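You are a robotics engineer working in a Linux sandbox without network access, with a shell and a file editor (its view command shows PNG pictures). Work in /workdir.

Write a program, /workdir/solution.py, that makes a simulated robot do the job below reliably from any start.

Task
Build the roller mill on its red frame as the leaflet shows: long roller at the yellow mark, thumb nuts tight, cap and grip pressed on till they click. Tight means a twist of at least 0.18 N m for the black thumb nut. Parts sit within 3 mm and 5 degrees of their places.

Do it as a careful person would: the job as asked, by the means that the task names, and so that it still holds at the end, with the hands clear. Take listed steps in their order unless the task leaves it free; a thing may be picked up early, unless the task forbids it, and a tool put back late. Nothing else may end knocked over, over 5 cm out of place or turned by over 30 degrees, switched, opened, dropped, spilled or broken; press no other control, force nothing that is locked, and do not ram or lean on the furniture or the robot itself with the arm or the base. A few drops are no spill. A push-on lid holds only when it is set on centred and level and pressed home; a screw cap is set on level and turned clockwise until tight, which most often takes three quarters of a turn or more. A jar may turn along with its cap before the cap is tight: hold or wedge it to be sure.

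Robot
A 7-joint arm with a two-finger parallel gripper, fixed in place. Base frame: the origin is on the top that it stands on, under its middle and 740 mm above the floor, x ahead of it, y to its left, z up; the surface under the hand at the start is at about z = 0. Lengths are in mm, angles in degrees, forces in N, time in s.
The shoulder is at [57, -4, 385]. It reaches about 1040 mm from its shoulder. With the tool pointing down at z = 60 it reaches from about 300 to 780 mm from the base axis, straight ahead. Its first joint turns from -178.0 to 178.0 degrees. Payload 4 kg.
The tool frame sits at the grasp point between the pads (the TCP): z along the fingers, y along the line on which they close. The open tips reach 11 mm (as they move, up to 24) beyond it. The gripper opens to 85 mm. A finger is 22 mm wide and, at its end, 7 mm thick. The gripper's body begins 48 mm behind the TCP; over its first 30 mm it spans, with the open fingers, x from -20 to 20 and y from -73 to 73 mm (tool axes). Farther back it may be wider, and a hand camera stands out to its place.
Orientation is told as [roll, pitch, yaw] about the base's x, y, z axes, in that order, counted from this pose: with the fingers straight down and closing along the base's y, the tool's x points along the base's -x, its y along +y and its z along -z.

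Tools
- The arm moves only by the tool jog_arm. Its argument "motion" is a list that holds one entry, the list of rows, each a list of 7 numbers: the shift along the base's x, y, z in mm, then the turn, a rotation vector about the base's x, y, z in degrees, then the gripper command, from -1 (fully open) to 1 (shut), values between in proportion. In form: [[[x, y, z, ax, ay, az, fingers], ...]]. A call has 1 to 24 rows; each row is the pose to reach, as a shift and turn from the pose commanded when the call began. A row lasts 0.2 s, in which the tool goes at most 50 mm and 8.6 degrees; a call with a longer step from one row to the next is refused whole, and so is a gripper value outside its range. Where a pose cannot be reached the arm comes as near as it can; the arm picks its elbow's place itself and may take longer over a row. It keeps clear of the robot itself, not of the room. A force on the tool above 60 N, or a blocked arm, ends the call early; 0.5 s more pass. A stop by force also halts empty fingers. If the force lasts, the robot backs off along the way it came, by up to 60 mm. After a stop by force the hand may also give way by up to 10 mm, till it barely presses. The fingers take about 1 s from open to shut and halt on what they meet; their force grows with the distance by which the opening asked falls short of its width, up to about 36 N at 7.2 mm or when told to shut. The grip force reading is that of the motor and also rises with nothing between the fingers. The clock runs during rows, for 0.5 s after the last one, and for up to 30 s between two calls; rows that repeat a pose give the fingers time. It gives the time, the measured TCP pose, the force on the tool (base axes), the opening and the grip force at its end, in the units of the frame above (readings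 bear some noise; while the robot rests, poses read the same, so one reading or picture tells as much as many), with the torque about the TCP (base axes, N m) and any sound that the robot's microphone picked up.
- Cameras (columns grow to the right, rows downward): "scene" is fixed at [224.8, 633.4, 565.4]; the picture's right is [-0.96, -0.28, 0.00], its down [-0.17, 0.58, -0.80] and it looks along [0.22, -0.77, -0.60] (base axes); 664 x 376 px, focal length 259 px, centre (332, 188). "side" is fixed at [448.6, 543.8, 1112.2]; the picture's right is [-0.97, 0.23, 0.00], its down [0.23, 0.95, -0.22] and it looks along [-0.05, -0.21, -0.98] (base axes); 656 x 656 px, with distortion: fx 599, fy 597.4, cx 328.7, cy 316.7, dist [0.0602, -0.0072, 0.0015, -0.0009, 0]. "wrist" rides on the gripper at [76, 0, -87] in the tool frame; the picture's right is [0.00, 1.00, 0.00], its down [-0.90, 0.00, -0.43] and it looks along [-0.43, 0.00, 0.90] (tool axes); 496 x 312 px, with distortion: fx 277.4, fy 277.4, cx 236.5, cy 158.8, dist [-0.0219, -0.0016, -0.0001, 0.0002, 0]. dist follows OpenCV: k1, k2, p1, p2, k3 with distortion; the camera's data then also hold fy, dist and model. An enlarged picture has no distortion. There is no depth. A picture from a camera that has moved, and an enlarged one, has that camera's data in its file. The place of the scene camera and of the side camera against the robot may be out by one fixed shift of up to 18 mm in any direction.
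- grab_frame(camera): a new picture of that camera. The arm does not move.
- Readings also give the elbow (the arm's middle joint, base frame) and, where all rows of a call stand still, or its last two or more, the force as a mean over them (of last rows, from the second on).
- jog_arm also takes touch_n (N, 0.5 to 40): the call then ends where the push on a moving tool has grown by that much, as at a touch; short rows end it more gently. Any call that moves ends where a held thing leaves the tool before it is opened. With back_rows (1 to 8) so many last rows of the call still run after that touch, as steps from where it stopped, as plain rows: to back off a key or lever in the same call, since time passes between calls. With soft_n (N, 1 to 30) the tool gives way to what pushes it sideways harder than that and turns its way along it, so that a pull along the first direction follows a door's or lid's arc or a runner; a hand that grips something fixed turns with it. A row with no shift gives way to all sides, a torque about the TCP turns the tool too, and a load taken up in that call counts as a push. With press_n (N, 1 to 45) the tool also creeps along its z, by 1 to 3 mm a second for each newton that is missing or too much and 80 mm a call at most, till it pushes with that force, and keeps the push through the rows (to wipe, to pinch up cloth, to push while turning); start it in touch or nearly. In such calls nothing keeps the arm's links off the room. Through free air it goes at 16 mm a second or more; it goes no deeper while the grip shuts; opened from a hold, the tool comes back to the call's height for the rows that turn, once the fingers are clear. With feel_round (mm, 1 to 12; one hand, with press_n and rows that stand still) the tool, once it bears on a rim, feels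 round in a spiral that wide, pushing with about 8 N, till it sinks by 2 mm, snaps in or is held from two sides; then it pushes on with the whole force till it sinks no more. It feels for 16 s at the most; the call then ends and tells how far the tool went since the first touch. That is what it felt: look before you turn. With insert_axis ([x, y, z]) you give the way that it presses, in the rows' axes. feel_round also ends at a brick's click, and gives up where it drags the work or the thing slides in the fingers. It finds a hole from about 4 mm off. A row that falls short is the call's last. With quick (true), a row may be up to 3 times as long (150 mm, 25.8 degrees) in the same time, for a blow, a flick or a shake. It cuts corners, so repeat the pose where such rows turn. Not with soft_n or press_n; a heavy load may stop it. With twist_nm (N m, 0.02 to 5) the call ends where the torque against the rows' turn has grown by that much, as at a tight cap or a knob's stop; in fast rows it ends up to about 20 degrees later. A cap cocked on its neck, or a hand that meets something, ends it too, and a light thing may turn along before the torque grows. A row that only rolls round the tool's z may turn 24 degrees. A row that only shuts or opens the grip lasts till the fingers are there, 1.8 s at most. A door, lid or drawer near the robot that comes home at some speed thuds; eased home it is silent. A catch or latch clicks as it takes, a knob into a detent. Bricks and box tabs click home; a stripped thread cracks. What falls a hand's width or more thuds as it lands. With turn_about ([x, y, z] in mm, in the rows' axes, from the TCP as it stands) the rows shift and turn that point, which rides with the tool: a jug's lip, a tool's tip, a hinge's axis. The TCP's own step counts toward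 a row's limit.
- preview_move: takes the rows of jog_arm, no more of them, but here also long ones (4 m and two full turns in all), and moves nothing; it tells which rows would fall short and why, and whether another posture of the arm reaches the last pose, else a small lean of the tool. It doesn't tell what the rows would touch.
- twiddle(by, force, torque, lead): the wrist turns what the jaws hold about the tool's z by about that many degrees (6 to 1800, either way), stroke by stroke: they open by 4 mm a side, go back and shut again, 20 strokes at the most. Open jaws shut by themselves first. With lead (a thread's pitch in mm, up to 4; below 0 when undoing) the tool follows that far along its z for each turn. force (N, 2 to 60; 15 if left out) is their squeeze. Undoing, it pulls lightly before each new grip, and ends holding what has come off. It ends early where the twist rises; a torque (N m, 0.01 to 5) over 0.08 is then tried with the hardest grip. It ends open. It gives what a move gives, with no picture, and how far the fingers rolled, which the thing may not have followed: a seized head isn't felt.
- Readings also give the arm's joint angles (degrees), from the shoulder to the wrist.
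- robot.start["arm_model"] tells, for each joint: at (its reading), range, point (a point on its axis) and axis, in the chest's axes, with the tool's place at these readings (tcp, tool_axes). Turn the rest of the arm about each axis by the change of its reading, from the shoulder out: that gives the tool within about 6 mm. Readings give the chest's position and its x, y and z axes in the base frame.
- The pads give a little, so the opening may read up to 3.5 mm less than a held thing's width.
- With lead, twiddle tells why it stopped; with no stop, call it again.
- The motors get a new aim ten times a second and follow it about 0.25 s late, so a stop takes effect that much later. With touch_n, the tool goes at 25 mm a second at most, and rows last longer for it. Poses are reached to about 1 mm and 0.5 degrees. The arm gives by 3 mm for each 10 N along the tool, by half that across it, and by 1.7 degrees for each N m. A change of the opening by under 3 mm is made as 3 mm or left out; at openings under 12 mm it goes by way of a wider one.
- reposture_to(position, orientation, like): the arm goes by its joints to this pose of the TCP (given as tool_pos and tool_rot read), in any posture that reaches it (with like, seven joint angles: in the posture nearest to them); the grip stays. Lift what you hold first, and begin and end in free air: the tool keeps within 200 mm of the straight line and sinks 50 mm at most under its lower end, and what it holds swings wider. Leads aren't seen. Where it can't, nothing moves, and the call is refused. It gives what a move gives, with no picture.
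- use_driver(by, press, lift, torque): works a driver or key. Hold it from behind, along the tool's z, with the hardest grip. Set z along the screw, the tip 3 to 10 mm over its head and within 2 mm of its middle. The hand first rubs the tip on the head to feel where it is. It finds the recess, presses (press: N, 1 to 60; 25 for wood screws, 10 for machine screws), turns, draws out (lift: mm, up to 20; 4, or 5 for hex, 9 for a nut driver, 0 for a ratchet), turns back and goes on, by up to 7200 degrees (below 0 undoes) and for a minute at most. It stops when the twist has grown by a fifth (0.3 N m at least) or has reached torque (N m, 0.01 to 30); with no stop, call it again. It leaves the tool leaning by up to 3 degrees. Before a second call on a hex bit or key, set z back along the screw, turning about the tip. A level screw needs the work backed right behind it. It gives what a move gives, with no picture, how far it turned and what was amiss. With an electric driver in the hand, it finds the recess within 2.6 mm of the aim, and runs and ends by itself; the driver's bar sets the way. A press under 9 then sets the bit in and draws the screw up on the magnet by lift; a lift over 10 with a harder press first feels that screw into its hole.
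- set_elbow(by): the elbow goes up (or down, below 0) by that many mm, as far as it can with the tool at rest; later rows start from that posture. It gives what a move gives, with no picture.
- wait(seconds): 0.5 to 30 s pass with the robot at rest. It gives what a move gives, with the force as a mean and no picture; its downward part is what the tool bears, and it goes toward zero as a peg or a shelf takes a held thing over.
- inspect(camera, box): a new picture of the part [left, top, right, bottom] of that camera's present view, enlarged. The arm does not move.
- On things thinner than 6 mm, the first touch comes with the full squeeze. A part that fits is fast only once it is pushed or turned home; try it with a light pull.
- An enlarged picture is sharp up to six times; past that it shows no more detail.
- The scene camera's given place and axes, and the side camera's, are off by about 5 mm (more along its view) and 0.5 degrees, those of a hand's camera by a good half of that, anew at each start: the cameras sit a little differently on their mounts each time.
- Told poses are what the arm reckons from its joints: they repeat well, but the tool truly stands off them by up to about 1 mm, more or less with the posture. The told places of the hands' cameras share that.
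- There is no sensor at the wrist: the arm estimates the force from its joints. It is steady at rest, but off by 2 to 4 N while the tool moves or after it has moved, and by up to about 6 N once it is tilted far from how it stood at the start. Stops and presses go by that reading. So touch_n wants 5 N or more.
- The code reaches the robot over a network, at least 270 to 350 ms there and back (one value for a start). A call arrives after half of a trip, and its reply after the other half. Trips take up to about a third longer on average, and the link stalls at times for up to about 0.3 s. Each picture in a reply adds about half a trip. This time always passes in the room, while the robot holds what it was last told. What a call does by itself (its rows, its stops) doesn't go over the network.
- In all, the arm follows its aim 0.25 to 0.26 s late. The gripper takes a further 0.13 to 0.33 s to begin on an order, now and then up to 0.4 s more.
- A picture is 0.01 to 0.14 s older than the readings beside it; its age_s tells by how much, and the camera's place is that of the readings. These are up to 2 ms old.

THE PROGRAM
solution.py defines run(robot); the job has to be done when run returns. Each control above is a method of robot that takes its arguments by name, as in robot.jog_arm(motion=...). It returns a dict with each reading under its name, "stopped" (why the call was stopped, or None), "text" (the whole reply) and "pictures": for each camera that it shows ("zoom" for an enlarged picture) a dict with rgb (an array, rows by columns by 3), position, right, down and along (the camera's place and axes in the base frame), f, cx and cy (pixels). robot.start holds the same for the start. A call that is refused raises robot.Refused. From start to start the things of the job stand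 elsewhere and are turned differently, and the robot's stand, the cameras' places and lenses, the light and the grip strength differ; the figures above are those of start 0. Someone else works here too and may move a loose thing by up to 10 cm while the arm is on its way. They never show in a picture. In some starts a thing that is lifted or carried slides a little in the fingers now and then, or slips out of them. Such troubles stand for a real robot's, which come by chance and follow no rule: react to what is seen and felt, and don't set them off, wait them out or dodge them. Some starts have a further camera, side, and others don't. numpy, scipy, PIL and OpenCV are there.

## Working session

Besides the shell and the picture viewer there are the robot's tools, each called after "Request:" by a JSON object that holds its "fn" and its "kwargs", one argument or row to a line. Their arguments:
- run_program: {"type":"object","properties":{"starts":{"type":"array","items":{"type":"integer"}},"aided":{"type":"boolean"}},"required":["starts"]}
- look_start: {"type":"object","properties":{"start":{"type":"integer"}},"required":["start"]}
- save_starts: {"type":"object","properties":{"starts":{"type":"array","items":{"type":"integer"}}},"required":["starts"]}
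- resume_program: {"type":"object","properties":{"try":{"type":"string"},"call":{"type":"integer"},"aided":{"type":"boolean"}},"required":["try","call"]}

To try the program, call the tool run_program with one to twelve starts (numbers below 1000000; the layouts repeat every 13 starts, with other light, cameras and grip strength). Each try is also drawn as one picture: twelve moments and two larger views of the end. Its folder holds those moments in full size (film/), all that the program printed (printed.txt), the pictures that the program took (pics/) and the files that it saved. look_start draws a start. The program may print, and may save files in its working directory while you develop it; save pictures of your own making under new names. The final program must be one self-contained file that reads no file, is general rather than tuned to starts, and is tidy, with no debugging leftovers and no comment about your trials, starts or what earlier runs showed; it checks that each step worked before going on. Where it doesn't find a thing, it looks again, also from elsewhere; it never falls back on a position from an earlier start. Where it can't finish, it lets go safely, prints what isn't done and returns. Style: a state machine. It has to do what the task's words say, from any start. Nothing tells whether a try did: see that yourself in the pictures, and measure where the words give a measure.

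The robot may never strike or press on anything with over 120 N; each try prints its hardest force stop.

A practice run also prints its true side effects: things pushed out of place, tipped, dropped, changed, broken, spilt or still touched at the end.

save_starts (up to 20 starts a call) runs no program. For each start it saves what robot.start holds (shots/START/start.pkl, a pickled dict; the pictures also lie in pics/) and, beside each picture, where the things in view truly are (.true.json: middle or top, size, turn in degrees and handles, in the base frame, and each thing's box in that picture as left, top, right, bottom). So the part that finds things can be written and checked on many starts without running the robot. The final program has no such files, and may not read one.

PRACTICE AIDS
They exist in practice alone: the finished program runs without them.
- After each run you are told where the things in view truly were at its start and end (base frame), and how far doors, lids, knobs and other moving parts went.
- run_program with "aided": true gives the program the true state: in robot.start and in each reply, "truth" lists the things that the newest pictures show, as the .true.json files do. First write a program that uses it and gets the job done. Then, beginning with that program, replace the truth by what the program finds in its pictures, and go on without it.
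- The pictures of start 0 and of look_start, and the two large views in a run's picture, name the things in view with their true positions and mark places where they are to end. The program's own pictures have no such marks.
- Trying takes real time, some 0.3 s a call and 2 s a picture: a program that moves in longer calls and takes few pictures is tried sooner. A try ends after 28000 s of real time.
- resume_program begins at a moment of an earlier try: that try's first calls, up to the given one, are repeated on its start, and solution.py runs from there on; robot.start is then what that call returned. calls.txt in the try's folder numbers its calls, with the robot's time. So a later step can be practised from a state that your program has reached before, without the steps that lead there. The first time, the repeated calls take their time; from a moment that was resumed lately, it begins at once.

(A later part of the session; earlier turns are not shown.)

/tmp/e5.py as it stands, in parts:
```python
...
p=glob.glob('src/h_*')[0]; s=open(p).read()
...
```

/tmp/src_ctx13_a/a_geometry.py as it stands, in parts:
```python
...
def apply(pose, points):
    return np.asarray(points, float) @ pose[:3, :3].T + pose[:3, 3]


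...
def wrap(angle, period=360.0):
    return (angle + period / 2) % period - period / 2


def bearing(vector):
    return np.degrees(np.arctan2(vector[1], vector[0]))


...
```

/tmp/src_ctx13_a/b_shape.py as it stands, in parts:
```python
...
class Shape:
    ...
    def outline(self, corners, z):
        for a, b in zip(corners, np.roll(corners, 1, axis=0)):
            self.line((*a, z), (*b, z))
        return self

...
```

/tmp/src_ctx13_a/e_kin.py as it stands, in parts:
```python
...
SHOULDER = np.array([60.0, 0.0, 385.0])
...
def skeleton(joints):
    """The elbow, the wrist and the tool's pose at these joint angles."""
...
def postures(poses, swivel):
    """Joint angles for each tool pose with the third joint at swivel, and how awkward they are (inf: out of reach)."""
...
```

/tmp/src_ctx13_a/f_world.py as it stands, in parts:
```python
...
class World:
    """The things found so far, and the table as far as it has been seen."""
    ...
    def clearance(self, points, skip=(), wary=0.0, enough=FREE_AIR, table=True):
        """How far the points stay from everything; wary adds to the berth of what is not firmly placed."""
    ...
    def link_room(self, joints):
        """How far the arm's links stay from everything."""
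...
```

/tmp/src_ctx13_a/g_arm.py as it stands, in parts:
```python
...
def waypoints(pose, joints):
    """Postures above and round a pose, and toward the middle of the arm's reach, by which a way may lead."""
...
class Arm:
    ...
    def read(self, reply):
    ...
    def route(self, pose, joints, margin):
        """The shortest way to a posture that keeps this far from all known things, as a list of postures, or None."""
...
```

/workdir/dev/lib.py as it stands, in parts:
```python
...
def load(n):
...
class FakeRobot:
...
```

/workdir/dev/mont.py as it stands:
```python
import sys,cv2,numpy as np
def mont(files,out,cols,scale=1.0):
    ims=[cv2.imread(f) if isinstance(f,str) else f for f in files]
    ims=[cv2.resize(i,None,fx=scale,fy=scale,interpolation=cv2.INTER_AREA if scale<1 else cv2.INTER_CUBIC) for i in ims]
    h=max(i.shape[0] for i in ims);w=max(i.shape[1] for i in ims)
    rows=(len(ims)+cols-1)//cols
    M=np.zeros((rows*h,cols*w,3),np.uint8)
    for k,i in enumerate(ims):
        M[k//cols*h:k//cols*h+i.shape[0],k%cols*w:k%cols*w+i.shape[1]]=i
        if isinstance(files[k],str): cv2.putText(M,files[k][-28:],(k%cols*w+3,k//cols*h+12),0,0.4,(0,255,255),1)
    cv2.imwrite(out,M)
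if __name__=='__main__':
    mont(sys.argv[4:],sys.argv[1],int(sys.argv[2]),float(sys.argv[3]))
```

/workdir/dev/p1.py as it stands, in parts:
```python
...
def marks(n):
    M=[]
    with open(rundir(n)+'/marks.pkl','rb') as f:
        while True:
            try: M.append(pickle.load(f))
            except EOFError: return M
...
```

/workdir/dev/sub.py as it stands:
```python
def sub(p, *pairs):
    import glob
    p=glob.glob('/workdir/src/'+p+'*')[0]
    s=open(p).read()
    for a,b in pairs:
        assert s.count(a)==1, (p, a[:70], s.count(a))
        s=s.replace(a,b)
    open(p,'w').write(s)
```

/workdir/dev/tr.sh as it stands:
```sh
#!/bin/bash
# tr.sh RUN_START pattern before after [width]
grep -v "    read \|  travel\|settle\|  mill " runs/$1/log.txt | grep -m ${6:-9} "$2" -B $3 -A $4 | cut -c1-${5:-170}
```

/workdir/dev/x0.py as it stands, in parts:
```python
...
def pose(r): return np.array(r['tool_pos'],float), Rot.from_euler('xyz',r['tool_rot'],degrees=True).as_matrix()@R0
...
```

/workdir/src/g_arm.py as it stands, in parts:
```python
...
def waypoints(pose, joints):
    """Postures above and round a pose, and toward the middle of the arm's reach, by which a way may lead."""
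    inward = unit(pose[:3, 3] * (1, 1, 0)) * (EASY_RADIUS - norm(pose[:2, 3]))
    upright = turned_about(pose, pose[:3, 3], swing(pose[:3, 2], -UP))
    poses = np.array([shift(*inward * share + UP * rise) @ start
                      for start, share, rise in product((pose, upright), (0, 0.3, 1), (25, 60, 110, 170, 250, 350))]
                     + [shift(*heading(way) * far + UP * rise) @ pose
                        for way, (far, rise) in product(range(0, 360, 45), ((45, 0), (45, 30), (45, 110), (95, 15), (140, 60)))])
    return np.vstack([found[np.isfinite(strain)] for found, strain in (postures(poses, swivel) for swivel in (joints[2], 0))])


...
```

```bash
cd /workdir; cat src/c_*; head -5 runs/042_start86/calls.txt | cut -c1-300; python - <<'E'
import pickle
f=open('runs/042_start86/marks.pkl','rb')
for i in range(3):
    d=pickle.load(f); print(d['state'],d['joints'],d['hand'][:3,3])
E
```

```text
# ---------------------------------------------------------------- the things of the job

HOLE, SLOT, ROD, CRANK_PIN = 17.0, 41.5, 66.0, 66.3
MARK = [(20.9, 39, 14.3), (17, 43, 14.3), (25, 43, 14.3)]  # points of the yellow mark on the frame
LEAFLET_LEAN = 30


@dataclass(eq=False)
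class Kind:
    """A sort of thing. Its z axis is the one that points up in the finished mill."""
    name: str
    shape: Shape
    pinches: tuple = ()  # where the pads may take it: (x, lowest z, highest z, width along y)
    tilts: tuple = (0,)  # the turns about y at which it rests on a level top
    period: int = 0  # the turn about z after which it looks the same; 0 for a round thing
    rolls: tuple = ()  # the turns about x at which it rests too
    put_at: tuple = (0, 90)  # the tilts at which it may be let go on the table
    reversible: bool = False  # either end may point up
    warm: bool = False  # bronze, wood, yellow or red, rather than grey
    black: bool = False
    balance: float = None  # the height of a heavy thing's centre of mass: held far beside it, the thing swings
    berth: float = 0.0  # the room that the hand always leaves it
    handle: tuple = None  # a round part of it by which it can be fetched from any side: (kind, pose)

    @cached_property
    def corners(self):
        return np.vstack(self.shape.hulls)

    @cached_property
    def middle(self):
        return (self.corners.min(0) + self.corners.max(0)) / 2

    @cached_property
    def size(self):
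        return np.ptp(self.corners, axis=0)

    @cached_property
    def rests(self):
        return [self.resting(spin(y=tilt)) for tilt in self.tilts] + [self.resting(spin(x=roll)) for roll in self.rolls]

    def resting(self, turn):
        """Its pose at this turn on a level top, with its middle over the origin."""
        pose = turn @ shift(*-self.middle)
        return shift(z=-apply(pose, self.corners)[:, 2].min()) @ pose


@dataclass(eq=False)
class Thing:
    kind: Kind
    pose: np.ndarray
    loose: bool = True
    score: float = 1.0  # how sure its finding was

    @property
    def middle(self):
        return apply(self.pose, self.kind.middle)

    @property
    def corners(self):
        return apply(self.pose, self.kind.corners)

    @property
    def tilt(self):
        return tilt_of(self.pose)

    @property
    def upended(self):
        return turned_about(self.pose, self.middle, spin(*180 * self.pose[:3, 1]))


def frame_shape():
    """The frame on its board; the yellow mark lies at +x, +y."""
    shape = Shape(1.5).solid(-110, 110, -50, 50, 0, 14).rectangle(-109.7, 109.7, -49.7, 49.7, 14)
    shape.solid(-83, 83, -28.9, 28.9, 14, 30).rectangle(-83, 83, -28.9, 28.9, 30).solid(-131, 131, -12, 12, 0, 4)
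    for side in (-1, 1):
        shape.ring(8.5, 30, side * HOLE).core(4, 30, 125.3, side * ROD).ring(3.05, 126.3, side * ROD)
        x = side * SLOT
        shape.solid(x - 5.7, x + 5.7, -28.3, 28.3, 30, 41.5).rectangle(x - 5.7, x + 5.7, -28.3, 28.3, 41.5)
        shape.rectangle(x - 3.05, x + 3.05, -25.5, 25.5, 41.5)
    return shape.rectangle(6, 35.8, 31.6, 47.5, 14.3).outline([(20.9, 32.3), (9.2, 46.4), (32.6, 46.4)], 14.3)


def tray_shape():
    shape = Shape(2).solid(-110, 110, -95, 95, 0, 28).rectangle(-110, 110, -95, 95, 28)
    for x in (-80, -25):
        shape.ring(9, 28, x, 60).ring(9, 28, x, 5).ring(6, 28, x, -60)
    for y in (60, 5):
        shape.core(7, 28, 36, 30, y).core(3.4, 36, 43.7, 30, y).core(3.4, 28, 50, 85, y)
    return shape.solid(29, 41, -84, -26, 28, 40).solid(79, 91, -84, -26, 28, 40)


def leaflet_shape():
    """The leaflet's sheet, with z up along it and y toward its reader."""
    shape = Shape(5).solid(-210, 210, -130, 0, 0, 297)
    for x in (-210, 210):
        shape.line((x, 0, 0), (x, 0, 297))
    return shape.line((-210, 0, 0), (210, 0, 0)).line((-210, 0, 297), (210, 0, 297))


def roller_shape(hexagon_top):
    shape = Shape(0.8).cylinder(5, 0, 14).cylinder(16.2, 14, 74, top=1, foot=1).cylinder(5, 74, 100.3)
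    return shape.core(4.6, 100.3, hexagon_top)


def shaft_end(hexagon_top):
    """The hexagon of a roller's shaft, which shows how the roller is turned."""
    return Shape(0.4).core(4.2, 100, hexagon_top - 1.1).hexagon(8.66, hexagon_top - 1, 102)


def gear_shape():
    tooth = [(13.55, -2.8, 0), (19.65, -1.05, 0), (19.65, 1.05, 0), (13.55, 2.8, 0)]
    teeth = np.vstack([apply(spin(z=30 * k), tooth) for k in range(12)])[:, :2]
    shape = Shape(0.6).core(19.6, 0, 8).outline(teeth, 0).outline(teeth, 8).cylinder(9.55, 8, 20)
    for tooth_tip in teeth[norm(teeth) > 19]:
        shape.line((*tooth_tip, 0), (*tooth_tip, 8))
    return shape.hexagon(9.05, 0).hexagon(9.05, 20)


def crank_shape():
    shape = Shape(0.8).cylinder(10.55, 0, 10).cylinder(4, 9, 36, CRANK_PIN, top=0.75).block(7, 75.8, -6.55, 6.55, 0, 8.9)
    hexagon = [heading(30 + 60 * k)[:2] * 5.22 for k in range(6)]
    return shape.outline(hexagon, 0).outline(hexagon, 10)


def with_plate(shape, foot):
    for side, z in product((-1, 1), (foot, foot + 12)):
        shape.ring(8.5, z, side * HOLE).ring(4.7, z, side * ROD)
    return shape.block(-83, 83, -28, 28, foot, foot + 12)


FRAME = Kind("frame", frame_shape(), period=360)
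TRAY = Kind("tray", tray_shape(), period=360)
LEAFLET = Kind("leaflet", leaflet_shape(), period=360, berth=6)
BUSH = Kind("bush", Shape(0.6).cylinder(8, 0, 10.5, foot=1).cylinder(11, 10.5, 18, top=0.5).ring(6.55, 18).ring(5.6, 0),
            ((0, 11, 17.6, 22), (0, 1, 10, 16)), (0, 73, 90, 180), warm=True)
PANEL = Kind("cheek panel", Shape(1.2).block(-2.4, 2.4, -24.9, 24.9, 0, 73.3),
             ((0, 50, 72, 50), (-2.4, 46, 54, 50), (2.4, 46, 54, 50)), (0, 90), 180, rolls=(90,),
             put_at=(90,), reversible=True)
ROLLER_PINCHES = ((0, 77, 112, 10), (0, 37, 59, 32.4))
LONG_ROLLER = Kind("long roller", roller_shape(129).cylinder(3.4, 129, 138, top=0.75), ROLLER_PINCHES, (0, 90), balance=48)
SHORT_ROLLER = Kind("short roller", roller_shape(119).ring(3.6, 119), ROLLER_PINCHES, (0, 90), balance=47)
WASHER = Kind("washer", Shape(0.6).cylinder(11.9, 0, 5).ring(6.1, 5), ((0, 0, 5, 24),), put_at=(0,), reversible=True)
TUBE = Kind("spacer tube", Shape(0.8).cylinder(7.9, 0, 74).ring(4.6, 74).ring(4.6, 0), ((0, 50, 73, 16),), (0, 90),
            reversible=True)
PLATE = Kind("bearing plate", with_plate(Shape(1.2), 0), ((0, 1.5, 12, 56), (-30, 1.5, 12, 56), (30, 1.5, 12, 56)),
             period=180, rolls=(90,), put_at=(0,), reversible=True, warm=True)
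NUT = Kind("thumb nut", Shape(0.6).cylinder(9, 0, 4.6).cylinder(14.1, 4.6, 16.2, top=0.5).ring(4.85, 16.2).ring(4.85, 0),
           ((0, 5, 15.6, 28.5),), (0, 90, 180), black=True)
GEAR = Kind("gear", gear_shape(), ((0, 9.5, 20, 19), (0, 0.5, 7.5, 39)), (0, 90, 130, 180), 60, put_at=(0, 60, 90))
PIN = Kind("crank pin", Shape(0.8).cylinder(4, 9, 36).core(32, 0, 11), ((0, 15, 35, 8),))
CRANK = Kind("crank", crank_shape(), ((24, 1.3, 8.9, 13),), (0, 161), 360, rolls=(90, -90), put_at=(0, 35, 65),
             handle=(PIN, shift(CRANK_PIN)))
CAP = Kind("cap", Shape(0.6).cylinder(9.55, 0, 13.8, top=2).ring(4, 0), ((0, 1.3, 11.6, 19),), (0, 90, 180), warm=True)
GRIP = Kind("grip", Shape(0.7).cylinder(11.05, 0, 40.1, top=3, foot=1).ring(5.3, 0).ring(11.05, 28.1),
            ((0, 12, 36, 22),), (0, 90, 180), warm=True)

MIRRORS = (LONG_ROLLER, SHORT_ROLLER, TUBE)  # their flanks take on the colours round them
PLATED_FRAME = with_plate(frame_shape(), 104)
SHAFT_ENDS = {LONG_ROLLER: shaft_end(130).cylinder(3.4, 130, 138, top=0.75),
              SHORT_ROLLER: shaft_end(119).hexagon(6.65, 119)}
CRANKED_END = Shape(0.5).cylinder(10.55, 120, 130).cylinder(3.4, 130, 138, top=0.75)  # the long roller's, with the crank's hub
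TRAY_PLACES = [(WASHER, (30, 60, 36.3)), (WASHER, (30, 5, 36.3)), (TUBE, (85, 60, 28)), (TUBE, (85, 5, 28)),
               (PANEL, (35, -55, 28)), (PANEL, (85, -55, 28))]

# ---------------------------------------------------------------- the robot's own shape

STAND = Kind("stand", Shape(20).solid(-92, 122, -136, 217, 68, 102).core(122, 0, 68).core(52, 100, 300, 58)
             .core(30, 100, 1500, -58, 170).core(47, 100, 112, -58, 170).core(70, 810, 1500, -5, 165), berth=4)
HAND_BODY = (Shape(4.5).solid(-22, 22, -77, 77, -102, -51).core(43, -170, -98).core(50, -340, -170)
             .solid(-59, -30, -19, 19, -170, -83).solid(38, 102, -16, 16, -170, -84).solid(30, 80, -49, 49, -178, -140))
CAMERA_ON_HAND = np.array([76.0, 0.0, -87.0])


def tip(gap):
    """How far the fingertips reach beyond the TCP."""
    return np.sqrt(57.15 ** 2 - (gap / 2 - 6.2) ** 2) - 32.75


@lru_cache(maxsize=None)
def fingers(gap):
    shape, inner, end = Shape(1.5), gap / 2, tip(gap)
    for side in (-1, 1):
        shape.solid(-11, 11, side * inner, side * (inner + 7), end - 38, end)
        shape.solid(-8, 8, side * (inner + 7), side * (inner + 13), end - 38, end - 6.5)
        shape.solid(-14, 14, side * (inner + 1), side * (inner + 20), -50, end - 38)
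        shape.solid(-14, 14, side * (inner + 20), side * (inner + 33), -50, end - 43)
        shape.solid(-15, 15, side * (inner + 33), side * min(inner + 52, 76), -51, end - 54)
    return shape.solid(-20, 20, -26, 26, -51, -48)


@lru_cache(maxsize=None)
def hand_points(gap):
    return np.vstack([fingers(gap).skin, HAND_BODY.skin])


def pad_sides(gap):
    """The grey sides of the pads, which the hand camera sees in every picture."""
    shape, end = Shape(1.0), tip(gap)
    for side in (-1, 1):
        for out in (1.85, 7.0):
            shape.line((11, side * (gap / 2 + out), end - 36), (11, side * (gap / 2 + out), end - 5))
        for z in (end - 36.95, end - 2.6):
            shape.trace(np.array([(11, side * (gap / 2 + out), z) for out in np.linspace(2.4, 6.4, 20)]), (0, 1, 0))
    return shape


1 1.4 s jog_arm
2 6.7 s wait
3 7.7 s jog_arm
4 13.2 s wait
5 14.4 s jog_arm
FIND_ROOM [-131.9  -48.   -79.7   94.4  -47.1   94.4 -127.8] [461.   -3.  373.3]
RECOVER [-132.   -47.5  -79.4   93.5  -46.7   95.2 -128.2] [461.   -3.2 380. ]
FIND_ROOM [-132.   -47.5  -79.4   93.5  -46.7   95.2 -128.2] [461.   -3.2 380. ]
```

```bash
cd /workdir; export OMP_NUM_THREADS=1; python - <<'E'
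import pickle,glob,numpy as np,re
np.set_printoptions(precision=0,suppress=True,linewidth=200)
seen={}
for d in sorted(glob.glob('runs/*_start*')):
    s=int(d.split('start')[1])
    try:
        m=pickle.load(open(d+'/marks.pkl','rb'))
        if m['state']=='FIND_ROOM' and m.get('calls',0)==0 and 'joints' in m: seen[s]=(m['joints'],m['hand'][:3,3])
    except Exception as e: pass
for d in glob.glob('shots/*/start.pkl'):
    s=int(d.split('/')[1]); r=pickle.load(open(d,'rb')); seen[s]=(np.array(r['joint angles']),np.array(r['tool_pos']))
for s in sorted(seen,key=lambda s:(s%13,s)): print(s%13,s,*seen[s])
E
```

```text
0 0 [-34.  27. -72.  92.  26.  81. 140.] [441.  92. 403.]
0 13 [  25.   33.   48.   88.  -25.   70. -154.] [542. -30. 317.]
0 26 [-32.  38. -61.  93.  35.  70. 144.] [506.  36. 310.]
0 39 [ 33.  26.  -9.  80.   4.  74. 138.] [437. 305. 368.]
0 52 [ -5.  31. -43.  73.  21.  83. 144.] [521. 166. 403.]
0 65 [  23.   32.   46.   86.  -24.   72. -154.] [542. -42. 328.]
0 78 [-30.  28. -64.  89.  26.  79. 144.] [467.  85. 390.]
0 1001 [-40.  41. -76.  95.  41.  77. 138.] [483.  28. 331.]
1 1 [ -8.  31. -43.  92.  23.  66. 140.] [486. 154. 313.]
1 14 [-16.  31. -51.  92.  25.  70. 140.] [483. 131. 335.]
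1 27 [-31.  40. -61.  80.  35.  80. 150.] [549.  18. 349.]
1 53 [  20.   23.   44.   95.  -17.   69. -152.] [483. -78. 345.]
1 66 [-24.  35. -54.  79.  28.  80. 151.] [541.  52. 371.]
1 79 [  18.   32.   46.   81.  -23.   76. -151.] [547. -82. 353.]
1 1002 [   6.   33.   41.   89.  -23.   67. -140.] [ 518. -166.  299.]
2 2 [ 63.  21.  -5.  97.   2.  61. 111.] [228. 394. 317.]
2 15 [  48.   40.   94.  101.  -40.   84. -128.] [450. -45. 358.]
2 28 [ 39.  27.  -4.  74.   2.  79. 137.] [431. 331. 393.]
2 54 [-38.  26. -64.  92.  24.  77. 151.] [458.  38. 388.]
2 67 [  25.   33.   49.   85.  -26.   73. -154.] [547. -33. 331.]
2 80 [-25.  40. -57.  86.  35.  72. 144.] [540.  62. 308.]
2 1003 [ 43.  24.  -8.  91.   3.  66. 129.] [360. 339. 333.]
3 3 [  24.   30.   49.   80.  -22.   80. -155.] [542. -43. 379.]
3 16 [ 73.  19.  -4.  85.   1.  76. 103.] [168. 428. 395.]
3 42 [ 36.  28.  -9.  88.   5.  64. 134.] [412. 320. 314.]
3 55 [80. 30. -8. 85.  5. 65. 90.] [ 97. 493. 308.]
3 68 [  5.  27. -36.  81.  16.  77. 138.] [474. 218. 383.]
3 81 [  22.   29.   49.   84.  -22.   77. -151.] [526. -74. 370.]
4 4 [ 25.  28. -14.  80.   7.  72. 140.] [467. 279. 353.]
4 17 [ 15.  25. -24.  78.  10.  78. 141.] [468. 240. 396.]
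4 30 [  6.  33. -34.  84.  19.  68. 138.] [498. 218. 316.]
4 43 [  6.  33. -32.  80.  17.  72. 141.] [514. 211. 336.]
4 56 [ 51.  17.  -4.  90.   1.  73. 125.] [307. 343. 384.]
4 69 [  31.   28.   51.  100.  -24.   64. -152.] [487. -29. 304.]
4 82 [ 49.  19.  -6. 104.   2.  57. 125.] [297. 318. 304.]
5 5 [ -7.  20. -42.  94.  14.  72. 143.] [430. 162. 374.]
5 18 [-30.  36. -53.  81.  29.  77. 156.] [544.  -0. 351.]
5 44 [125. -52.  74.  94.  50. 100. 132.] [459. -28. 398.]
5 57 [  21.   39.   51.   83.  -31.   73. -147.] [568. -71. 303.]
5 70 [-38.  42. -64.  84.  38.  77. 151.] [543. -26. 322.]
5 83 [-19.  21. -45.  96.  16.  69. 150.] [448. 101. 359.]
6 6 [ 69.  19.  -4.  86.   2.  75. 106.] [192. 418. 394.]
6 19 [  20.   25.   48.   88.  -19.   76. -150.] [500. -90. 377.]
6 45 [-35.  38. -68.  79.  35.  85. 149.] [530.  14. 388.]
6 58 [74. 28. -7. 89.  4. 63. 98.] [154. 467. 306.]
6 71 [-13.  30. -50.  82.  23.  79. 142.] [496. 144. 386.]
6 84 [ 54.  20.  -6.  93.   2.  67. 120.] [290. 364. 348.]
7 7 [-16.  20. -42.  96.  14.  69. 151.] [448. 103. 360.]
7 20 [ -3.  25. -41.  94.  17.  68. 138.] [447. 181. 340.]
7 46 [ 53.  18.  -3.  87.   1.  75. 125.] [310. 353. 395.]
7 59 [75. 25. -7. 95.  4. 60. 97.] [135. 439. 303.]
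7 72 [ 36.  27.  -7.  75.   3.  78. 137.] [438. 323. 386.]
7 85 [ 55.  20.  -7.  97.   3.  63. 117.] [269. 366. 329.]
8 8 [  26.   30.   50.   77.  -22.   83. -158.] [548. -27. 399.]
8 34 [ 14.  28. -26.  77.  12.  77. 140.] [486. 244. 377.]
8 47 [-11.  37. -50.  84.  29.  72. 138.] [523. 147. 323.]
8 60 [-37.  31. -57.  90.  26.  74. 157.] [500.  -8. 355.]
8 73 [-38.  25. -64.  92.  23.  78. 151.] [458.  41. 392.]
8 86 [-132.  -48.  -80.   94.  -47.   94. -128.] [461.  -3. 373.]
9 9 [-20.  20. -45.  94.  15.  73. 152.] [450.  95. 381.]
9 22 [  22.   28.   58.   95.  -25.   71. -138.] [ 477. -128.  342.]
9 48 [-38.  26. -76.  95.  25.  80. 139.] [422.  90. 403.]
9 61 [  25.   37.   54.   90.  -31.   69. -145.] [540. -62. 295.]
9 74 [-26.  32. -53.  85.  26.  76. 151.] [514.  51. 361.]
9 87 [  24.   31.   50.   81.  -23.   79. -154.] [542. -47. 372.]
10 10 [ 69.  20.  -5.  89.   2.  71. 105.] [187. 420. 370.]
10 23 [ -8.  35. -46.  72.  24.  83. 144.] [544. 149. 386.]
10 36 [  17.   18.   52.   95.  -14.   75. -143.] [ 434. -148.  390.]
10 49 [-35.  32. -79.  90.  32.  84. 135.] [451.  91. 404.]
10 62 [ 17.  28. -22.  79.  10.  75. 141.] [482. 250. 365.]
10 75 [-30.  36. -63.  90.  33.  75. 142.] [502.  63. 343.]
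11 11 [ 46.  16.  -3.  90.   1.  74. 131.] [338. 311. 393.]
11 37 [ 42.  19.  -7. 105.   3.  56. 130.] [328. 294. 300.]
11 63 [ 35.  23. -10.  98.   4.  60. 134.] [379. 289. 307.]
11 76 [  17.   33.   52.   84.  -26.   76. -143.] [ 531. -118.  347.]
12 12 [ 74.  19.  -3.  87.   1.  74. 103.] [167. 428. 385.]
12 38 [ 22.  23. -21.  81.   8.  78. 137.] [432. 272. 398.]
12 51 [ 50.  25.  -7.  95.   4.  60. 121.] [316. 371. 300.]
12 64 [ 49.  16.  -6.  91.   2.  73. 124.] [302. 335. 389.]
12 77 [  0.  24. -37.  92.  16.  69. 140.] [451. 192. 349.]
12 1000 [ -2.  23. -39. 100.  16.  63. 138.] [425. 181. 325.]
```

```bash
cd /workdir; export OMP_NUM_THREADS=1; ls -d runs/*start44; for d in runs/*start44; do head -8 $d/log.txt | cut -c1-220; done; cat > /tmp/r1.py <<'E'
exec(open('dev/lib.py').read())
rb=FakeRobot(pickle.load(open('shots/0/start.pkl','rb'))); w=World(); arm=Arm(rb,w)
a=np.array([-132.,-47.5,-79.4,93.5,-46.7,95.2,-128.2]); b=np.array([32.9,-3.1,0,120.61,-10.75,54.73,52.72])
arm.joints=a; arm.pose=skeleton(a)[2]
print(arm.pose.round(2))
pts=arm.outline()[::2]
for q in np.linspace(a,b,12):
    e,wr,h=skeleton(q); p=apply(h,pts)
    print(q.round(),e.round(),h[:3,3].round(),round(w.clearance(p,table=False)),round(w.link_room(q)),round(p[:,2].min()-w.unknown_below))
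print(len(waypoints(arm.pose,a)))
E
python /tmp/r1.py; python - <<'E'
import pickle
r=pickle.load(open('/workdir/shots/0/start.pkl','rb')); print([(j['range']) for j in r['arm_model']['joints']] if 'joints' in r['arm_model'] else r['arm_model'])
E
```

```text
runs/032_start44
[0]    read 0.0 [458.7 -27.9 397.9] F [0. 0. 0.] gap 85.3  
[0] STATE FIND_ROOM bush at the marked side
[1]    read 0.9 [458.7 -27.9 397.9] F [ 0.1 -0.1  0. ] gap 85.3  
[1]   travel 1 legs to [398.33  11.67 357.05] [ -5.87   1.64   0.   116.   -10.57  54.41  51.43] []
[2]    read 4.1 [378.2 -34.3 503.7] F [ 1.  -0.9 -0.4] gap 85.3  
[3]    read 7.0 [364.7  16.9 472.2] F [1.  0.9 0.8] gap 85.3  
[4]    read 9.9 [398.   11.7 356.8] F [ 0.  -0.6  1.2] gap 85.3  
[4]    read 11.3 [398.2  11.7 357.1] F [ 0.  -0.5  1.3] gap 85.3  
[[ -1.    -0.     0.   460.55]
 [ -0.     1.    -0.    -3.6 ]
 [ -0.    -0.    -1.   380.11]
 [  0.     0.     0.     1.  ]]
[-132.  -48.  -79.   94.  -47.   95. -128.] [266. 243. 660.] [461.  -4. 380.] 18 18 81
[-117.  -43.  -72.   96.  -43.   92. -112.] [188. 269. 682.] [444.  37. 417.] 18 18 113
[-102.  -39.  -65.   98.  -40.   88.  -95.] [111. 271. 703.] [421.  69. 448.] 18 18 139
[-87. -35. -58. 101. -37.  84. -79.] [ 42. 252. 722.] [397.  92. 471.] 18 18 159
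[-72. -31. -51. 103. -34.  80. -62.] [-14. 215. 739.] [375. 107. 486.] 18 -24 172
[-57. -27. -43. 106. -30.  77. -46.] [-51. 167. 755.] [358. 118. 491.] 18 -74 175
[-42. -23. -36. 108. -27.  73. -30.] [-70. 115. 769.] [345. 127. 487.] 18 -25 170
[-27. -19. -29. 111. -24.  69. -13.] [-69.  65. 780.] [335. 137. 473.] 18 -4 158
[-12. -15. -22. 113. -21.  66.   3.] [-52.  24. 790.] [327. 151. 451.] 18 18 139
[  3. -11. -14. 116. -17.  62.  20.] [-25.  -4. 797.] [317. 168. 424.] 18 18 115
[ 18.  -7.  -7. 118. -14.  58.  36.] [  8. -16. 802.] [304. 186. 391.] 18 18 87
[ 33.  -3.   0. 121. -11.  55.  53.] [ 40. -12. 805.] [286. 203. 357.] 18 18 57
57
{'at': [-34.44, 27.26, -72.38, 91.63, 26.24, 80.57, 139.46], 'range': [[-175.0, 175.0], [-126.0, 126.0], [-175.0, 175.0], [2.0, 145.0], [-175.0, 175.0], [-117.0, 117.0], [-175.0, 175.0]], 'point': [[60.0, 0.0, -128.3], [57.0, -4.4, 0.0], [132.8, -64.2, 187.0], [209.0, -114.0, 376.8], [361.9, 24.2, 345.5], [441.2, 92.3, 328.1], [441.0, 92.4, 160.6]], 'axis': [[0.0, 0.0, 1.0], [0.5655, 0.8247, 0.0], [-0.3778, 0.2591, -0.8889], [-0.5276, 0.7287, 0.4366], [-0.7498, -0.641, 0.1639], [-0.6498, 0.7601, 0.0005], [0.0003, -0.0003, 1.0]], 'slides': [False, False, False, False, False, False, False], 'tcp': [441.0, 92.5, 18.6], 'tool_axes': [[-1.0, 0.0004, 0.0003], [0.0004, 1.0, 0.0003], [-0.0003, 0.0003, -1.0]]}
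```

```bash
cd /workdir; export OMP_NUM_THREADS=1; python - <<'E'
exec(open('dev/sub.py').read())
sub('g_',('''    """Postures above and round a pose, and toward the middle of the arm's reach, by which a way may lead."""''',
'''    """Postures by which a way may lead: above and round a pose, toward the middle of the reach, and with the upper arm erect."""'''),
('''    return np.vstack([found[np.isfinite(strain)] for found, strain in (postures(poses, swivel) for swivel in (joints[2], 0))])''',
'''    erect = [joints[0], 0, np.clip(joints[0] - bearing(pose[:3, 3] - SHOULDER), -170, 170), 105, 0, 75, joints[6]]
    return np.vstack([found[np.isfinite(strain)] for found, strain in (postures(poses, swivel) for swivel in (joints[2], 0))] + [erect])'''))
E
cat > /tmp/r1.py <<'E'
exec(open('dev/lib.py').read())
rb=FakeRobot(pickle.load(open('shots/0/start.pkl','rb'))); w=World(); arm=Arm(rb,w)
b=np.array([32.9,-3.1,0,120.61,-10.75,54.73,52.72]); c=np.array([-40,10,0,110,-10.75,54.73,-100])
S=[np.array([-132.,-47.5,-79.4,93.5,-46.7,95.2,-128.2]),np.array([125,-52,74,94,50,100,132.])]
for q in ([-34,27,-72,92,26,81,140],[25,33,48,88,-25,70,-154],[33,26,-9,80,4,74,138],[63,21,-5,97,2,61,111],[6,33,41,89,-23,67,-140],[48,40,94,101,-40,84,-128],[80,30,-8,85,5,65,90]):
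    q=np.array(q,float); q[0]=wrap(q[0]+180); q[1]*=-1; q[2]=wrap(q[2]+180); S.append(q)
for a in S:
  for g in (b,c):
    arm.joints=a; arm.pose=skeleton(a)[2]
    r=arm.route(skeleton(g)[2],g,14)
    print(a, None if r is None else [(q.round().tolist(),skeleton(q)[2][:3,3].round().tolist()) for q in r[1:-1]])
E
python /tmp/r1.py; dev/tr.sh 042_start84 "would not go in" 14 2 170 1
```

```text
[-132.   -47.5  -79.4   93.5  -46.7   95.2 -128.2] [([-132.0, 0.0, -131.0, 105.0, 0.0, 75.0, -128.0], [355.0, 18.0, 415.0])]
[-132.   -47.5  -79.4   93.5  -46.7   95.2 -128.2] [([-132.0, 0.0, -131.0, 105.0, 0.0, 75.0, -128.0], [355.0, 18.0, 415.0])]
[125. -52.  74.  94.  50. 100. 132.] []
[125. -52.  74.  94.  50. 100. 132.] []
[146. -27. 108.  92.  26.  81. 140.] []
[146. -27. 108.  92.  26.  81. 140.] []
[-155.  -33. -132.   88.  -25.   70. -154.] [([-155.0, 0.0, -153.0, 105.0, 0.0, 75.0, -154.0], [359.0, 11.0, 415.0])]
[-155.  -33. -132.   88.  -25.   70. -154.] [([-155.0, 0.0, -153.0, 105.0, 0.0, 75.0, -154.0], [359.0, 11.0, 415.0])]
[-147.  -26.  171.   80.    4.   74.  138.] None
[-147.  -26.  171.   80.    4.   74.  138.] None
[-117.  -21.  175.   97.    2.   61.  111.] None
[-117.  -21.  175.   97.    2.   61.  111.] None
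[-174.  -33. -139.   89.  -23.   67. -140.] [([-174.0, 0.0, -157.0, 105.0, 0.0, 75.0, -140.0], [353.0, -63.0, 415.0])]
[-174.  -33. -139.   89.  -23.   67. -140.] [([-174.0, 0.0, -157.0, 105.0, 0.0, 75.0, -140.0], [353.0, -63.0, 415.0])]
[-132.  -40.  -86.  101.  -40.   84. -128.] [([-132.0, 0.0, -127.0, 105.0, 0.0, 75.0, -128.0], [355.0, -6.0, 415.0])]
[-132.  -40.  -86.  101.  -40.   84. -128.] [([-132.0, 0.0, -127.0, 105.0, 0.0, 75.0, -128.0], [355.0, -6.0, 415.0])]
[-100.  -30.  172.   85.    5.   65.   90.] None
[-100.  -30.  172.   85.    5.   65.   90.] None
[3089] STATE PUT_DOWN grip
[3102]   load 299 grip match 0.65 by [-0.1  -0.07  0.07] [ 0.12 -0.38 -0.28] gap 21.6 F 2.9
[3110] STATE FIND_PARTS grip
[3110] STATE PLAN grip
[3110]   plan grip [143.65 394.67  20.05] tilt 0.0 lean 7.5 direct Care(wary=6, room=0.8, air=18.0, drops=(0, 1))
[3110] STATE TAKE grip
[3114]   upended 0.35 as it is 0.63
[3114]   refit 300 grip match 0.63 by [-0.14  0.55 -0.05] [-0.    0.    0.01]
[3118]   load 301 grip match 0.58 by [-0.31 -0.02  0.48] [-0.02 -0.09  0.01] gap 22.1 F 0.5
[3118] STATE FIT grip
[3122]   load poor 302 0.52
[3127]   load 302 grip match 0.56 by [-0.   -0.07  0.07] [ 0.19  0.32 -0.1 ] gap 22.1 F 1.2
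[3134]   sight 305 crank match 0.55 by [-0.58  0.24  0.07] -1.02
[3149]   lowered to [1.04 0.4  5.19] above 2 F [ 0.7 -2.7  2.6]
[3149] TROUBLE the part would not go in 
[3149] STATE RECOVER grip
[3155]   load poor 307 0.53
```

```bash
cd /workdir; grep -v "  read \|settle" runs/042_start84/log.txt | awk '/STATE PLAN grip|STATE PLAN crank/{f=1} f' | cut -c1-170 | head -90
```

```text
[3075] STATE PLAN crank
[3077]   plan grip [ 20.14 234.59  11.05] tilt 90.0 lean 60.0 stage Care(wary=6, room=0.8, air=18.0, drops=(0, 1, 2.5, 4))
[3077] STATE TAKE grip
[3080]   travel 2 legs to [ 51.39 279.21  47.15] [ 56.37  80.3  -30.    83.24   9.13  78.56 149.15] [[51.0, 279.0, 72.0]]
[3083]   upended 0.43 as it is 0.62
[3083]   refit 297 grip match 0.62 by [-0.27 -0.15  0.04] [-0.    0.    0.08]
[3089]   load 298 grip match 0.55 by [0.12 0.05 0.29] [ 0.05 -0.07 -0.12] gap 21.6 F 0.9
[3089] STATE PUT_DOWN grip
[3090]   travel 2 legs to [143.59 406.6   62.98] [81.55 62.57  0.   79.4   4.6  67.75  5.47] [[74.0, 292.0, 74.0]]
[3102]   load 299 grip match 0.65 by [-0.1  -0.07  0.07] [ 0.12 -0.38 -0.28] gap 21.6 F 2.9
[3110] STATE FIND_PARTS grip
[3110] STATE PLAN grip
[3110]   plan grip [143.65 394.67  20.05] tilt 0.0 lean 7.5 direct Care(wary=6, room=0.8, air=18.0, drops=(0, 1))
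[3110] STATE TAKE grip
[3111]   travel 1 legs to [145.63 402.08  82.3 ] [ 77.71  47.4    0.   105.81  -0.63  34.28  -2.17] []
[3114]   upended 0.35 as it is 0.63
[3114]   refit 300 grip match 0.63 by [-0.14  0.55 -0.05] [-0.    0.    0.01]
[3118]   load 301 grip match 0.58 by [-0.31 -0.02  0.48] [-0.02 -0.09  0.01] gap 22.1 F 0.5
[3118] STATE FIT grip
[3118]   travel 1 legs to [445.02 279.93 252.35] [36.63 36.51  0.   85.01  1.03 66.36  7.15] []
[3122]   load poor 302 0.52
[3127]   load 302 grip match 0.56 by [-0.   -0.07  0.07] [ 0.19  0.32 -0.1 ] gap 22.1 F 1.2
[3130]   mill 304 match 0.57 off home [-0.47 -0.48 -0.55] 0.09
[3134]   sight 305 crank match 0.55 by [-0.58  0.24  0.07] -1.02
[3149]   lowered to [1.04 0.4  5.19] above 2 F [ 0.7 -2.7  2.6]
[3149] TROUBLE the part would not go in 
[3149] STATE RECOVER grip
[3155]   load poor 307 0.53
[3160]   load 307 grip match 0.57 by [ 0.29 -0.    0.09] [-0.   -4.13 -0.01] gap 22.1 F 0.5
[3160] STATE FIT grip
[3160]   travel 1 legs to [444.23 278.71 252.34] [36.47 34.02  0.   89.33  0.9  60.98  6.23] []
[3165]   load poor 309 0.54
[3169]   load 309 grip match 0.58 by [-0.01  0.01 -0.01] [-0.04 -0.12  0.01] gap 22.1 F -0.1
[3172]   mill 311 match 0.55 off home [-0.48 -0.41 -0.61] 0.09
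[3176]   sight 312 crank match 0.56 by [-0.27  0.31 -0.27] -1.43
[3188]   lowered to [1.49 1.44 6.68] above 2 F [ 2.4 -0.9  8.9]
[3188] TROUBLE the part would not go in 
[3188] STATE RECOVER grip
[3210]   load 314 grip match 0.56 by [ 0.41 -0.06 -0.01] [ 0.19 -3.86 -0.03] gap 22.1 F 1.0
[3210] STATE PUT_DOWN grip
[3210]   travel 2 legs to [423.13 380.49  64.92] [46.47 54.27  0.   90.35  0.39 34.94 13.13] [[414.0, 312.0, 232.0]]
[3215]   load 315 grip match 0.64 by [-0.03  0.12 -0.03] [-0.35 -0.31 -0.01] gap 22.1 F 2.6
[3220] STATE FIND_PARTS grip
[3220] STATE PLAN grip
[3220]   plan grip [423.59 381.4   20.05] tilt 0.0 lean 0.0 direct Care(wary=6, room=0.8, air=18.0, drops=(0, 1))
[3220] STATE TAKE grip
[3221]   travel 1 legs to [423.59 381.4   84.2 ] [46.37 52.43  0.   89.6  -0.   37.96 -1.37] []
[3222]   upended 0.39 as it is 0.62
[3222]   refit 316 grip match 0.62 by [-0.34  0.45 -0.04] [-0.    0.    0.01]
[3228]   load 317 grip match 0.61 by [-0.31 -0.02  0.38] [-0.13  0.08  0.  ] gap 21.6 F 0.2
[3228] STATE FIT grip
[3228]   travel 2 legs to [445.73 279.02 250.93] [36.37 33.24  0.   91.    0.88 58.45  4.97] [[455.0, 351.0, 170.0]]
[3233]   load 318 grip match 0.57 by [ 0.01 -0.08  0.02] [ 0.27  0.13 -0.  ] gap 21.6 F 1.4
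[3233]   mill 319 match 0.48 off home [-0.24 -0.13 -0.68] 0.02
[3237]   sight 320 crank match 0.58 by [ 0.02  0.49 -0.46] -0.82
[3254]   lowered to [0.52 1.29 6.51] above 2 F [ 0.  -4.1  3. ]
[3254] TROUBLE the part would not go in 
[3254] STATE RECOVER grip
[3261]   load poor 322 0.47
[3265]   load 322 grip match 0.53 by [-0.34 -0.01  0.28] [ 0.1  -4.12  0.12] gap 21.3 F 0.9
[3265] STATE FIT grip
[3266]   travel 1 legs to [446.06 278.38 251.27] [36.16 30.51  0.   95.98  0.71 51.75  4.49] []
[3271]   load poor 324 0.55
[3275]   load 324 grip match 0.59 by [ 0.15  0.03 -0.19] [-0.17 -0.11 -0.05] gap 21.3 F -0.1
[3278]   mill 326 match 0.5 off home [-0.32  0.02 -0.43] -0.01
[3281]   sight 327 crank match 0.57 by [-0.22 -0.15  0.11] -0.31
[3296]   lowered to [ 0.32  0.13 11.39] above 2 F [ 1.2 -3.5  4.5]
[3296] TROUBLE the part would not go in 
[3296] STATE RECOVER grip
[3306]   load poor 329 0.54
[3311]   load 329 grip match 0.58 by [ 0.06  0.01 -0.07] [-0.   -0.88 -0.  ] gap 21.3 F -0.3
[3311] STATE PUT_DOWN grip
[3311]   travel 2 legs to [422.15 381.36 108.09] [ 48.67  48.42   0.    93.59   6.5   34.97 -53.82] [[414.0, 310.0, 234.0]]
[3320]   load 331 grip match 0.63 by [-0.03  0.05 -0.02] [-0.22 -0.21 -0.08] gap 21.3 F 2.5
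[3327] STATE FIND_PARTS grip
[3327] STATE PLAN grip
[3327]   plan grip [423.59 381.4   20.05] tilt 0.0 lean 0.0 direct Care(wary=6, room=0.8, air=18.0, drops=(0, 1))
[3327] STATE TAKE grip
[3328]   travel 1 legs to [423.59 381.4   84.2 ] [46.37 52.43  0.   89.6  -0.   37.96 -1.37] []
[3330]   upended 0.38 as it is 0.61
[3330]   refit 332 grip match 0.61 by [ 0.48  0.53 -0.05] [-0.    0.    0.01]
[3338]   load 333 grip match 0.6 by [-0.52  0.01  0.43] [0.06 0.02 0.  ] gap 22.1 F 0.3
[3338] STATE FIT grip
[3338]   travel 2 legs to [446.97 279.02 251.64] [36.29 33.03  0.   91.21  0.91 58.03  3.79] [[424.0, 382.0, 120.0]]
[3343]   load poor 334 0.51
[3347]   load 334 grip match 0.55 by [-0.01 -0.1   0.07] [ 0.24  0.16 -0.  ] gap 22.1 F 1.0
[3350]   mill 336 match 0.49 off home [-0.33 -0.22 -0.51] -0.02
[3353]   sight 337 crank match 0.58 by [ 0.15  0.26 -0.23] -0.61
[3369]   lowered to [0.36 1.41 6.86] above 2 F [ 0.6 -4.3  2.9]
[3369] TROUBLE the part would not go in 
```

```bash
cd /workdir; cat src/k_* src/j_*
```

```text
# ---------------------------------------------------------------- the mill as it grows

SEEN = 0.3  # the least match of a part that others partly hide
PLAY = {PANEL: (2.2, 2.5), CRANK: (6, 7), GRIP: (9, 9), CAP: (5, 5)}  # how far a part may stand off and lean while the work goes on
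WOBBLES = {PANEL: [spin(y=lean) for lean in (0, -3, 3)],
           CAP: [shift(x, y) for x, y in product((0, -2, 2), repeat=2)],
           CRANK: [spin(z=turn) @ spin(y=sag) for turn, sag in product(steps(-12, 12, 3), (0, -2.5, 2.5))],
           GRIP: [turned_about(np.eye(4), (-CRANK_PIN, 0, -9), spin(y=sag, z=turn)) for turn, sag in product((0, -3, 3), (0, 3, 6))]}
TILTS = [spin(*lean * heading(a)) for lean, a in product((5, 10, 15, 20), range(0, 360, 30))]  # of a part that was struck


class Mill:
    def __init__(self, world, camera, finder):
        self.world, self.camera, self.finder = world, camera, finder
        self.steps = leaflet_steps()
        self.home = None  # the frame's pose as the calibration found it

    @property
    def frame(self):
        return self.world.one(FRAME)

    def next_step(self):
        return next((step for step in self.steps if step.thing is None), None)

    def unchecked(self):
        return [step for step in self.steps if step.thing and not step.checked and self.carrier(step)]

    def doubt(self, *kinds):
        """Has these parts checked again, if the plate does not hold them yet."""
        for step in self.steps:
            step.checked &= step.kind not in kinds or bool(self.built(PLATE))

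    def put_in(self, step, thing):
        """Takes a thing for a step's part. It has yet to be checked by sight, and so have the panels before the plate goes on."""
        step.thing, step.checked, thing.loose = thing, step.kind is NUT, False
        if self.next_step() and self.next_step().kind is PLATE:
            self.doubt(PANEL)

    def undo(self, step):
        """Takes a step's part for a loose one again; what rides on it is checked once it is back."""
        step.thing.loose, step.thing = True, None
        for other in self.steps:
            other.checked &= other.carrier is not step

    def built(self, kind):
        return [step.thing for step in self.steps if step.kind is kind and step.thing]

    def missing(self):
        """The kinds of which too few are known."""
        return [kind for kind in dict.fromkeys(step.kind for step in self.steps)
                if len(self.world.all(kind)) < sum(step.kind is kind for step in self.steps)]

    def carrier(self, step):
        return step.carrier.thing if step.carrier else self.frame

    def seats(self, step):
        """The poses in which a step's part is in place. The grip is held so that it can swing with the dipping crank."""
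        seat = self.carrier(step).pose @ shift(*step.at) @ spin(z=30 * (step.kind is CRANK))
        if step.kind is CRANK:
            return [min((seat @ spin(z=turn) for turn in range(0, 360, 60)), key=lambda pose: abs(self.crank_error(pose)))]
        turns = (0, -15, 15, 165, 180, 195) if step.kind is GRIP else range(0, 360, step.kind.period or 15)
        return [seat @ spin(z=turn) for turn in turns]

    def yaw(self, pose):
        return bearing((inverse(self.frame.pose) @ pose)[:3, 0])

    def crank_error(self, pose):
        return wrap(self.yaw(pose) - CRANK_TURN)

    def crank_place(self):
        """The crank's pose when it lies level and points as the leaflet shows."""
        seat = self.seats(next(step for step in self.steps if step.kind is CRANK))[0]
        return seat @ spin(z=-self.crank_error(seat))

    def move_by(self, change):
        for thing in [self.frame] + [step.thing for step in self.steps if step.thing]:
            thing.pose = change @ thing.pose

    def outline(self):
        """The shape of the frame, with the plate once that is on, and the things that may hide it."""
        plates = self.built(PLATE)
        return PLATED_FRAME if plates else FRAME.shape, self.world.blockers(self.frame, *plates)

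    def refit(self):
        """Finds the mill anew from where the hand stands, as the arm's own error differs from place to place."""
        view, (shape, blockers) = self.camera.look([self.frame, *self.built(PLATE)][-1].corners, 8), self.outline()
        pose, match = locate([view], shape, self.home, (1, 1, 0.7, 0, 0, 0.3), blockers, COARSE)
        note("  mill", view.number, "match", match, "off home", (pose - self.home)[:3, 3], rotvec(pose @ inverse(self.home))[2])  #D
        if match > SEEN:
            self.move_by(pose @ inverse(self.frame.pose))

    def go_see(self, point, facing=None):
        """Takes the camera close to a point of the mill; tells whether it got there."""
        there = self.camera.go_see(point, 240, 25, facing)
        if there:
            self.refit()
        return there

    def sight(self, step):
        """Looks closely at the hole, slot or pin that takes a step's part."""
        carrier, seat = self.carrier(step), self.seats(step)[0]
        if carrier.kind is CRANK:
            pose, match = self.wobble_fit(self.camera.look(carrier.corners, 12), carrier)
        elif step.kind is CAP:
            view, blockers = self.camera.look(apply(carrier.pose, CRANKED_END.points), 14, 7), self.world.blockers(carrier, *self.built(CRANK))
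            pose, match = locate_near(view, CRANKED_END, carrier.pose, (1, 1, 0, 0, 0, 0), blockers)
        elif carrier.kind in SHAFT_ENDS:
            pose, match = self.finder.shaft_end(carrier, (1, 1, 0, 0, 0, 6))
        else:
            view = self.camera.look(apply(seat, step.kind.corners * (1, 1, 0) + UP * step.entry), 8, 7)
            shape, blockers = self.outline() if carrier is self.frame else (carrier.kind.shape, self.world.blockers(carrier))
            pose, match = locate([view], shape, carrier.pose, (0.5, 0.5, 0, 0, 0, 0), blockers, COARSE[1:])
        note("  sight", len(_LOG["views"]) - 1, carrier.kind.name, "match", match, "by", (pose - carrier.pose)[:3, 3], rotvec(pose @ inverse(carrier.pose))[2])  #D
        if match > SEEN and carrier is self.frame:
            self.move_by(pose @ inverse(carrier.pose))
        elif match > SEEN:
            carrier.pose = pose

    def wobble_fit(self, view, thing):
        """The pose and match of a part that is in place, or nearly: it may stand high, and some can lean or turn."""
        shape, blockers = thing.kind.shape, self.world.blockers(thing)

        def best_of(starts, spread):
            fits = (locate([view], shape, start, spread, blockers, COARSE[1:], start) for start in starts)
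            return best((pose, match - 0.02 * (pose - thing.pose)[2, 3]) for pose, match in fits)

        starts = [thing.pose @ shift(z=high) @ way for high, way in product((0, 4), WOBBLES.get(thing.kind, [np.eye(4)]))]
        fit = best_of(starts, (0.5, 0.5, 0.7, 0.3, 1 if thing.kind in WOBBLES else 0.3, 3))
        if fit[1] < GOOD_MATCH:
            starts = [slide(view, shape, thing.pose, 4, blockers, 2.0)[1]] + [thing.pose @ tilt for tilt in TILTS if thing.kind in SHAFT_ENDS]
            fit = best([fit, best_of(starts, (0.7, 0.7, 0.7, 1, 1, 3))])
        return fit

    def sighting(self, thing):
        """Where a picture shows a part that has been put in place: (whether it sits there, pose, match)."""
        view, kind = self.camera.look(thing.corners, 8), thing.kind
        pose, match = self.wobble_fit(view, thing)
        off, lean = apply(pose, kind.middle) - thing.middle, angle_between(pose[:3, 2], thing.pose[:3, 2])
        note("  check", view.number, kind.name, "match", match, "by", off, rotvec(inverse(thing.pose) @ pose))  #D
        most_off, most_lean = PLAY.get(kind, (2.2, 5))
        sits = match > SEEN and norm(off[:2]) < most_off and off[2] < 3 and lean < most_lean
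        if sits and kind not in (CRANK, GRIP, CAP):
            spread = np.multiply((0.3, 0.3, 0, 0, 0, 3), kind is not PLATE)
            pose = locate([view], kind.shape, thing.pose, spread, self.world.blockers(thing), COARSE[1:])[0]
        return sits, pose, match

    def search_seat(self, step):
        """Looks whether a missing part has fallen onto its own place. If it has slid all the way down, it may stay there."""
        seat, kind = self.seats(step)[0], step.kind
        if self.go_see(apply(seat, UP * step.entry / 2)):
            view = self.camera.look(apply(seat, np.vstack([kind.corners, kind.corners + UP * step.entry])), 10)
            starts = [seat @ shift(z=high) @ spin(z=turn) for high, turn in product(steps(0, step.entry, 3), lies(kind, seat))]
            pose, match = best(locate([view], kind.shape, start, (0.7, 0.7, 1.5, 2, 2, 4), self.world.blockers(), COARSE) for start in starts)
            note("  seat search", view.number, match, (pose - seat)[:3, 3])  #D
            if match > CLEAR_MATCH:
                self.world.things.append(Thing(kind, pose))
                if apart(pose, nearest(self.seats(step), pose)) < 3 and kind in (BUSH, PANEL, WASHER, TUBE, PLATE):
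                    self.put_in(step, self.world.things[-1])
                    step.thing.pose = nearest(self.seats(step), pose)


# ---------------------------------------------------------------- the leaflet's steps

LOOK_HEIGHT = 34.0  # from this far above the mill the camera sees under a held part
CRANK_TURN = 60.0


@dataclass(eq=False)
class Step:
    name: str
    kind: Kind
    at: tuple  # its place on its carrier
    entry: float  # how far above that place it first meets the mill
    carrier: "Step" = None  # the frame if none
    most_lean: float = 30.0
    sweep: tuple = (0,)  # the turns that the hand makes with it
    thing: Thing = None  # the part, once it is in place
    checked: bool = False  # whether it is known to sit there
    troubles: int = 0


def leaflet_steps():
    def pair(kind, offset, z, entry, **more):
        return [Step(f"{kind.name} at the {side} side", kind, (x, 0, z), entry, **more)
                for side, x in (("marked", offset), ("other", -offset))]

    def on_rollers(name, kind, z, entries, **more):
        return [Step(f"{name} on the {roller.kind.name}", kind, (0, 0, z), entry, roller, **more)
                for roller, entry in zip(rollers, entries)]

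    bushes = pair(BUSH, HOLE, 19.8, 10.2)
    rollers = [Step(kind.name, kind, (0, 0, 4.1), 14, bush) for kind, bush in zip((LONG_ROLLER, SHORT_ROLLER), bushes)]
    crank = Step("crank", CRANK, (0, 0, 120), 18, rollers[0], most_lean=23, sweep=(0, -10, 10))
    return [*bushes, *pair(PANEL, SLOT, 30, 11.5), *rollers, *on_rollers("washer", WASHER, 74.3, (64, 45)),
            *pair(TUBE, ROD, 30, 96.3), Step("bearing plate", PLATE, (0, 0, 104), 58),
            *on_rollers("upper bush", BUSH, 82, (56, 37)), *pair(NUT, ROD, 116, 10.3, most_lean=0, sweep=(0, -30, 50, 100, 150)),
            *on_rollers("gear", GEAR, 100, (38, 19), most_lean=15, sweep=(0, -35, -18, 18, 35)), crank,
            Step("grip", GRIP, (CRANK_PIN, 0, 9), 27, crank, most_lean=7), Step("cap", CAP, (0, 0, 130), 8, rollers[0], most_lean=0)]
```

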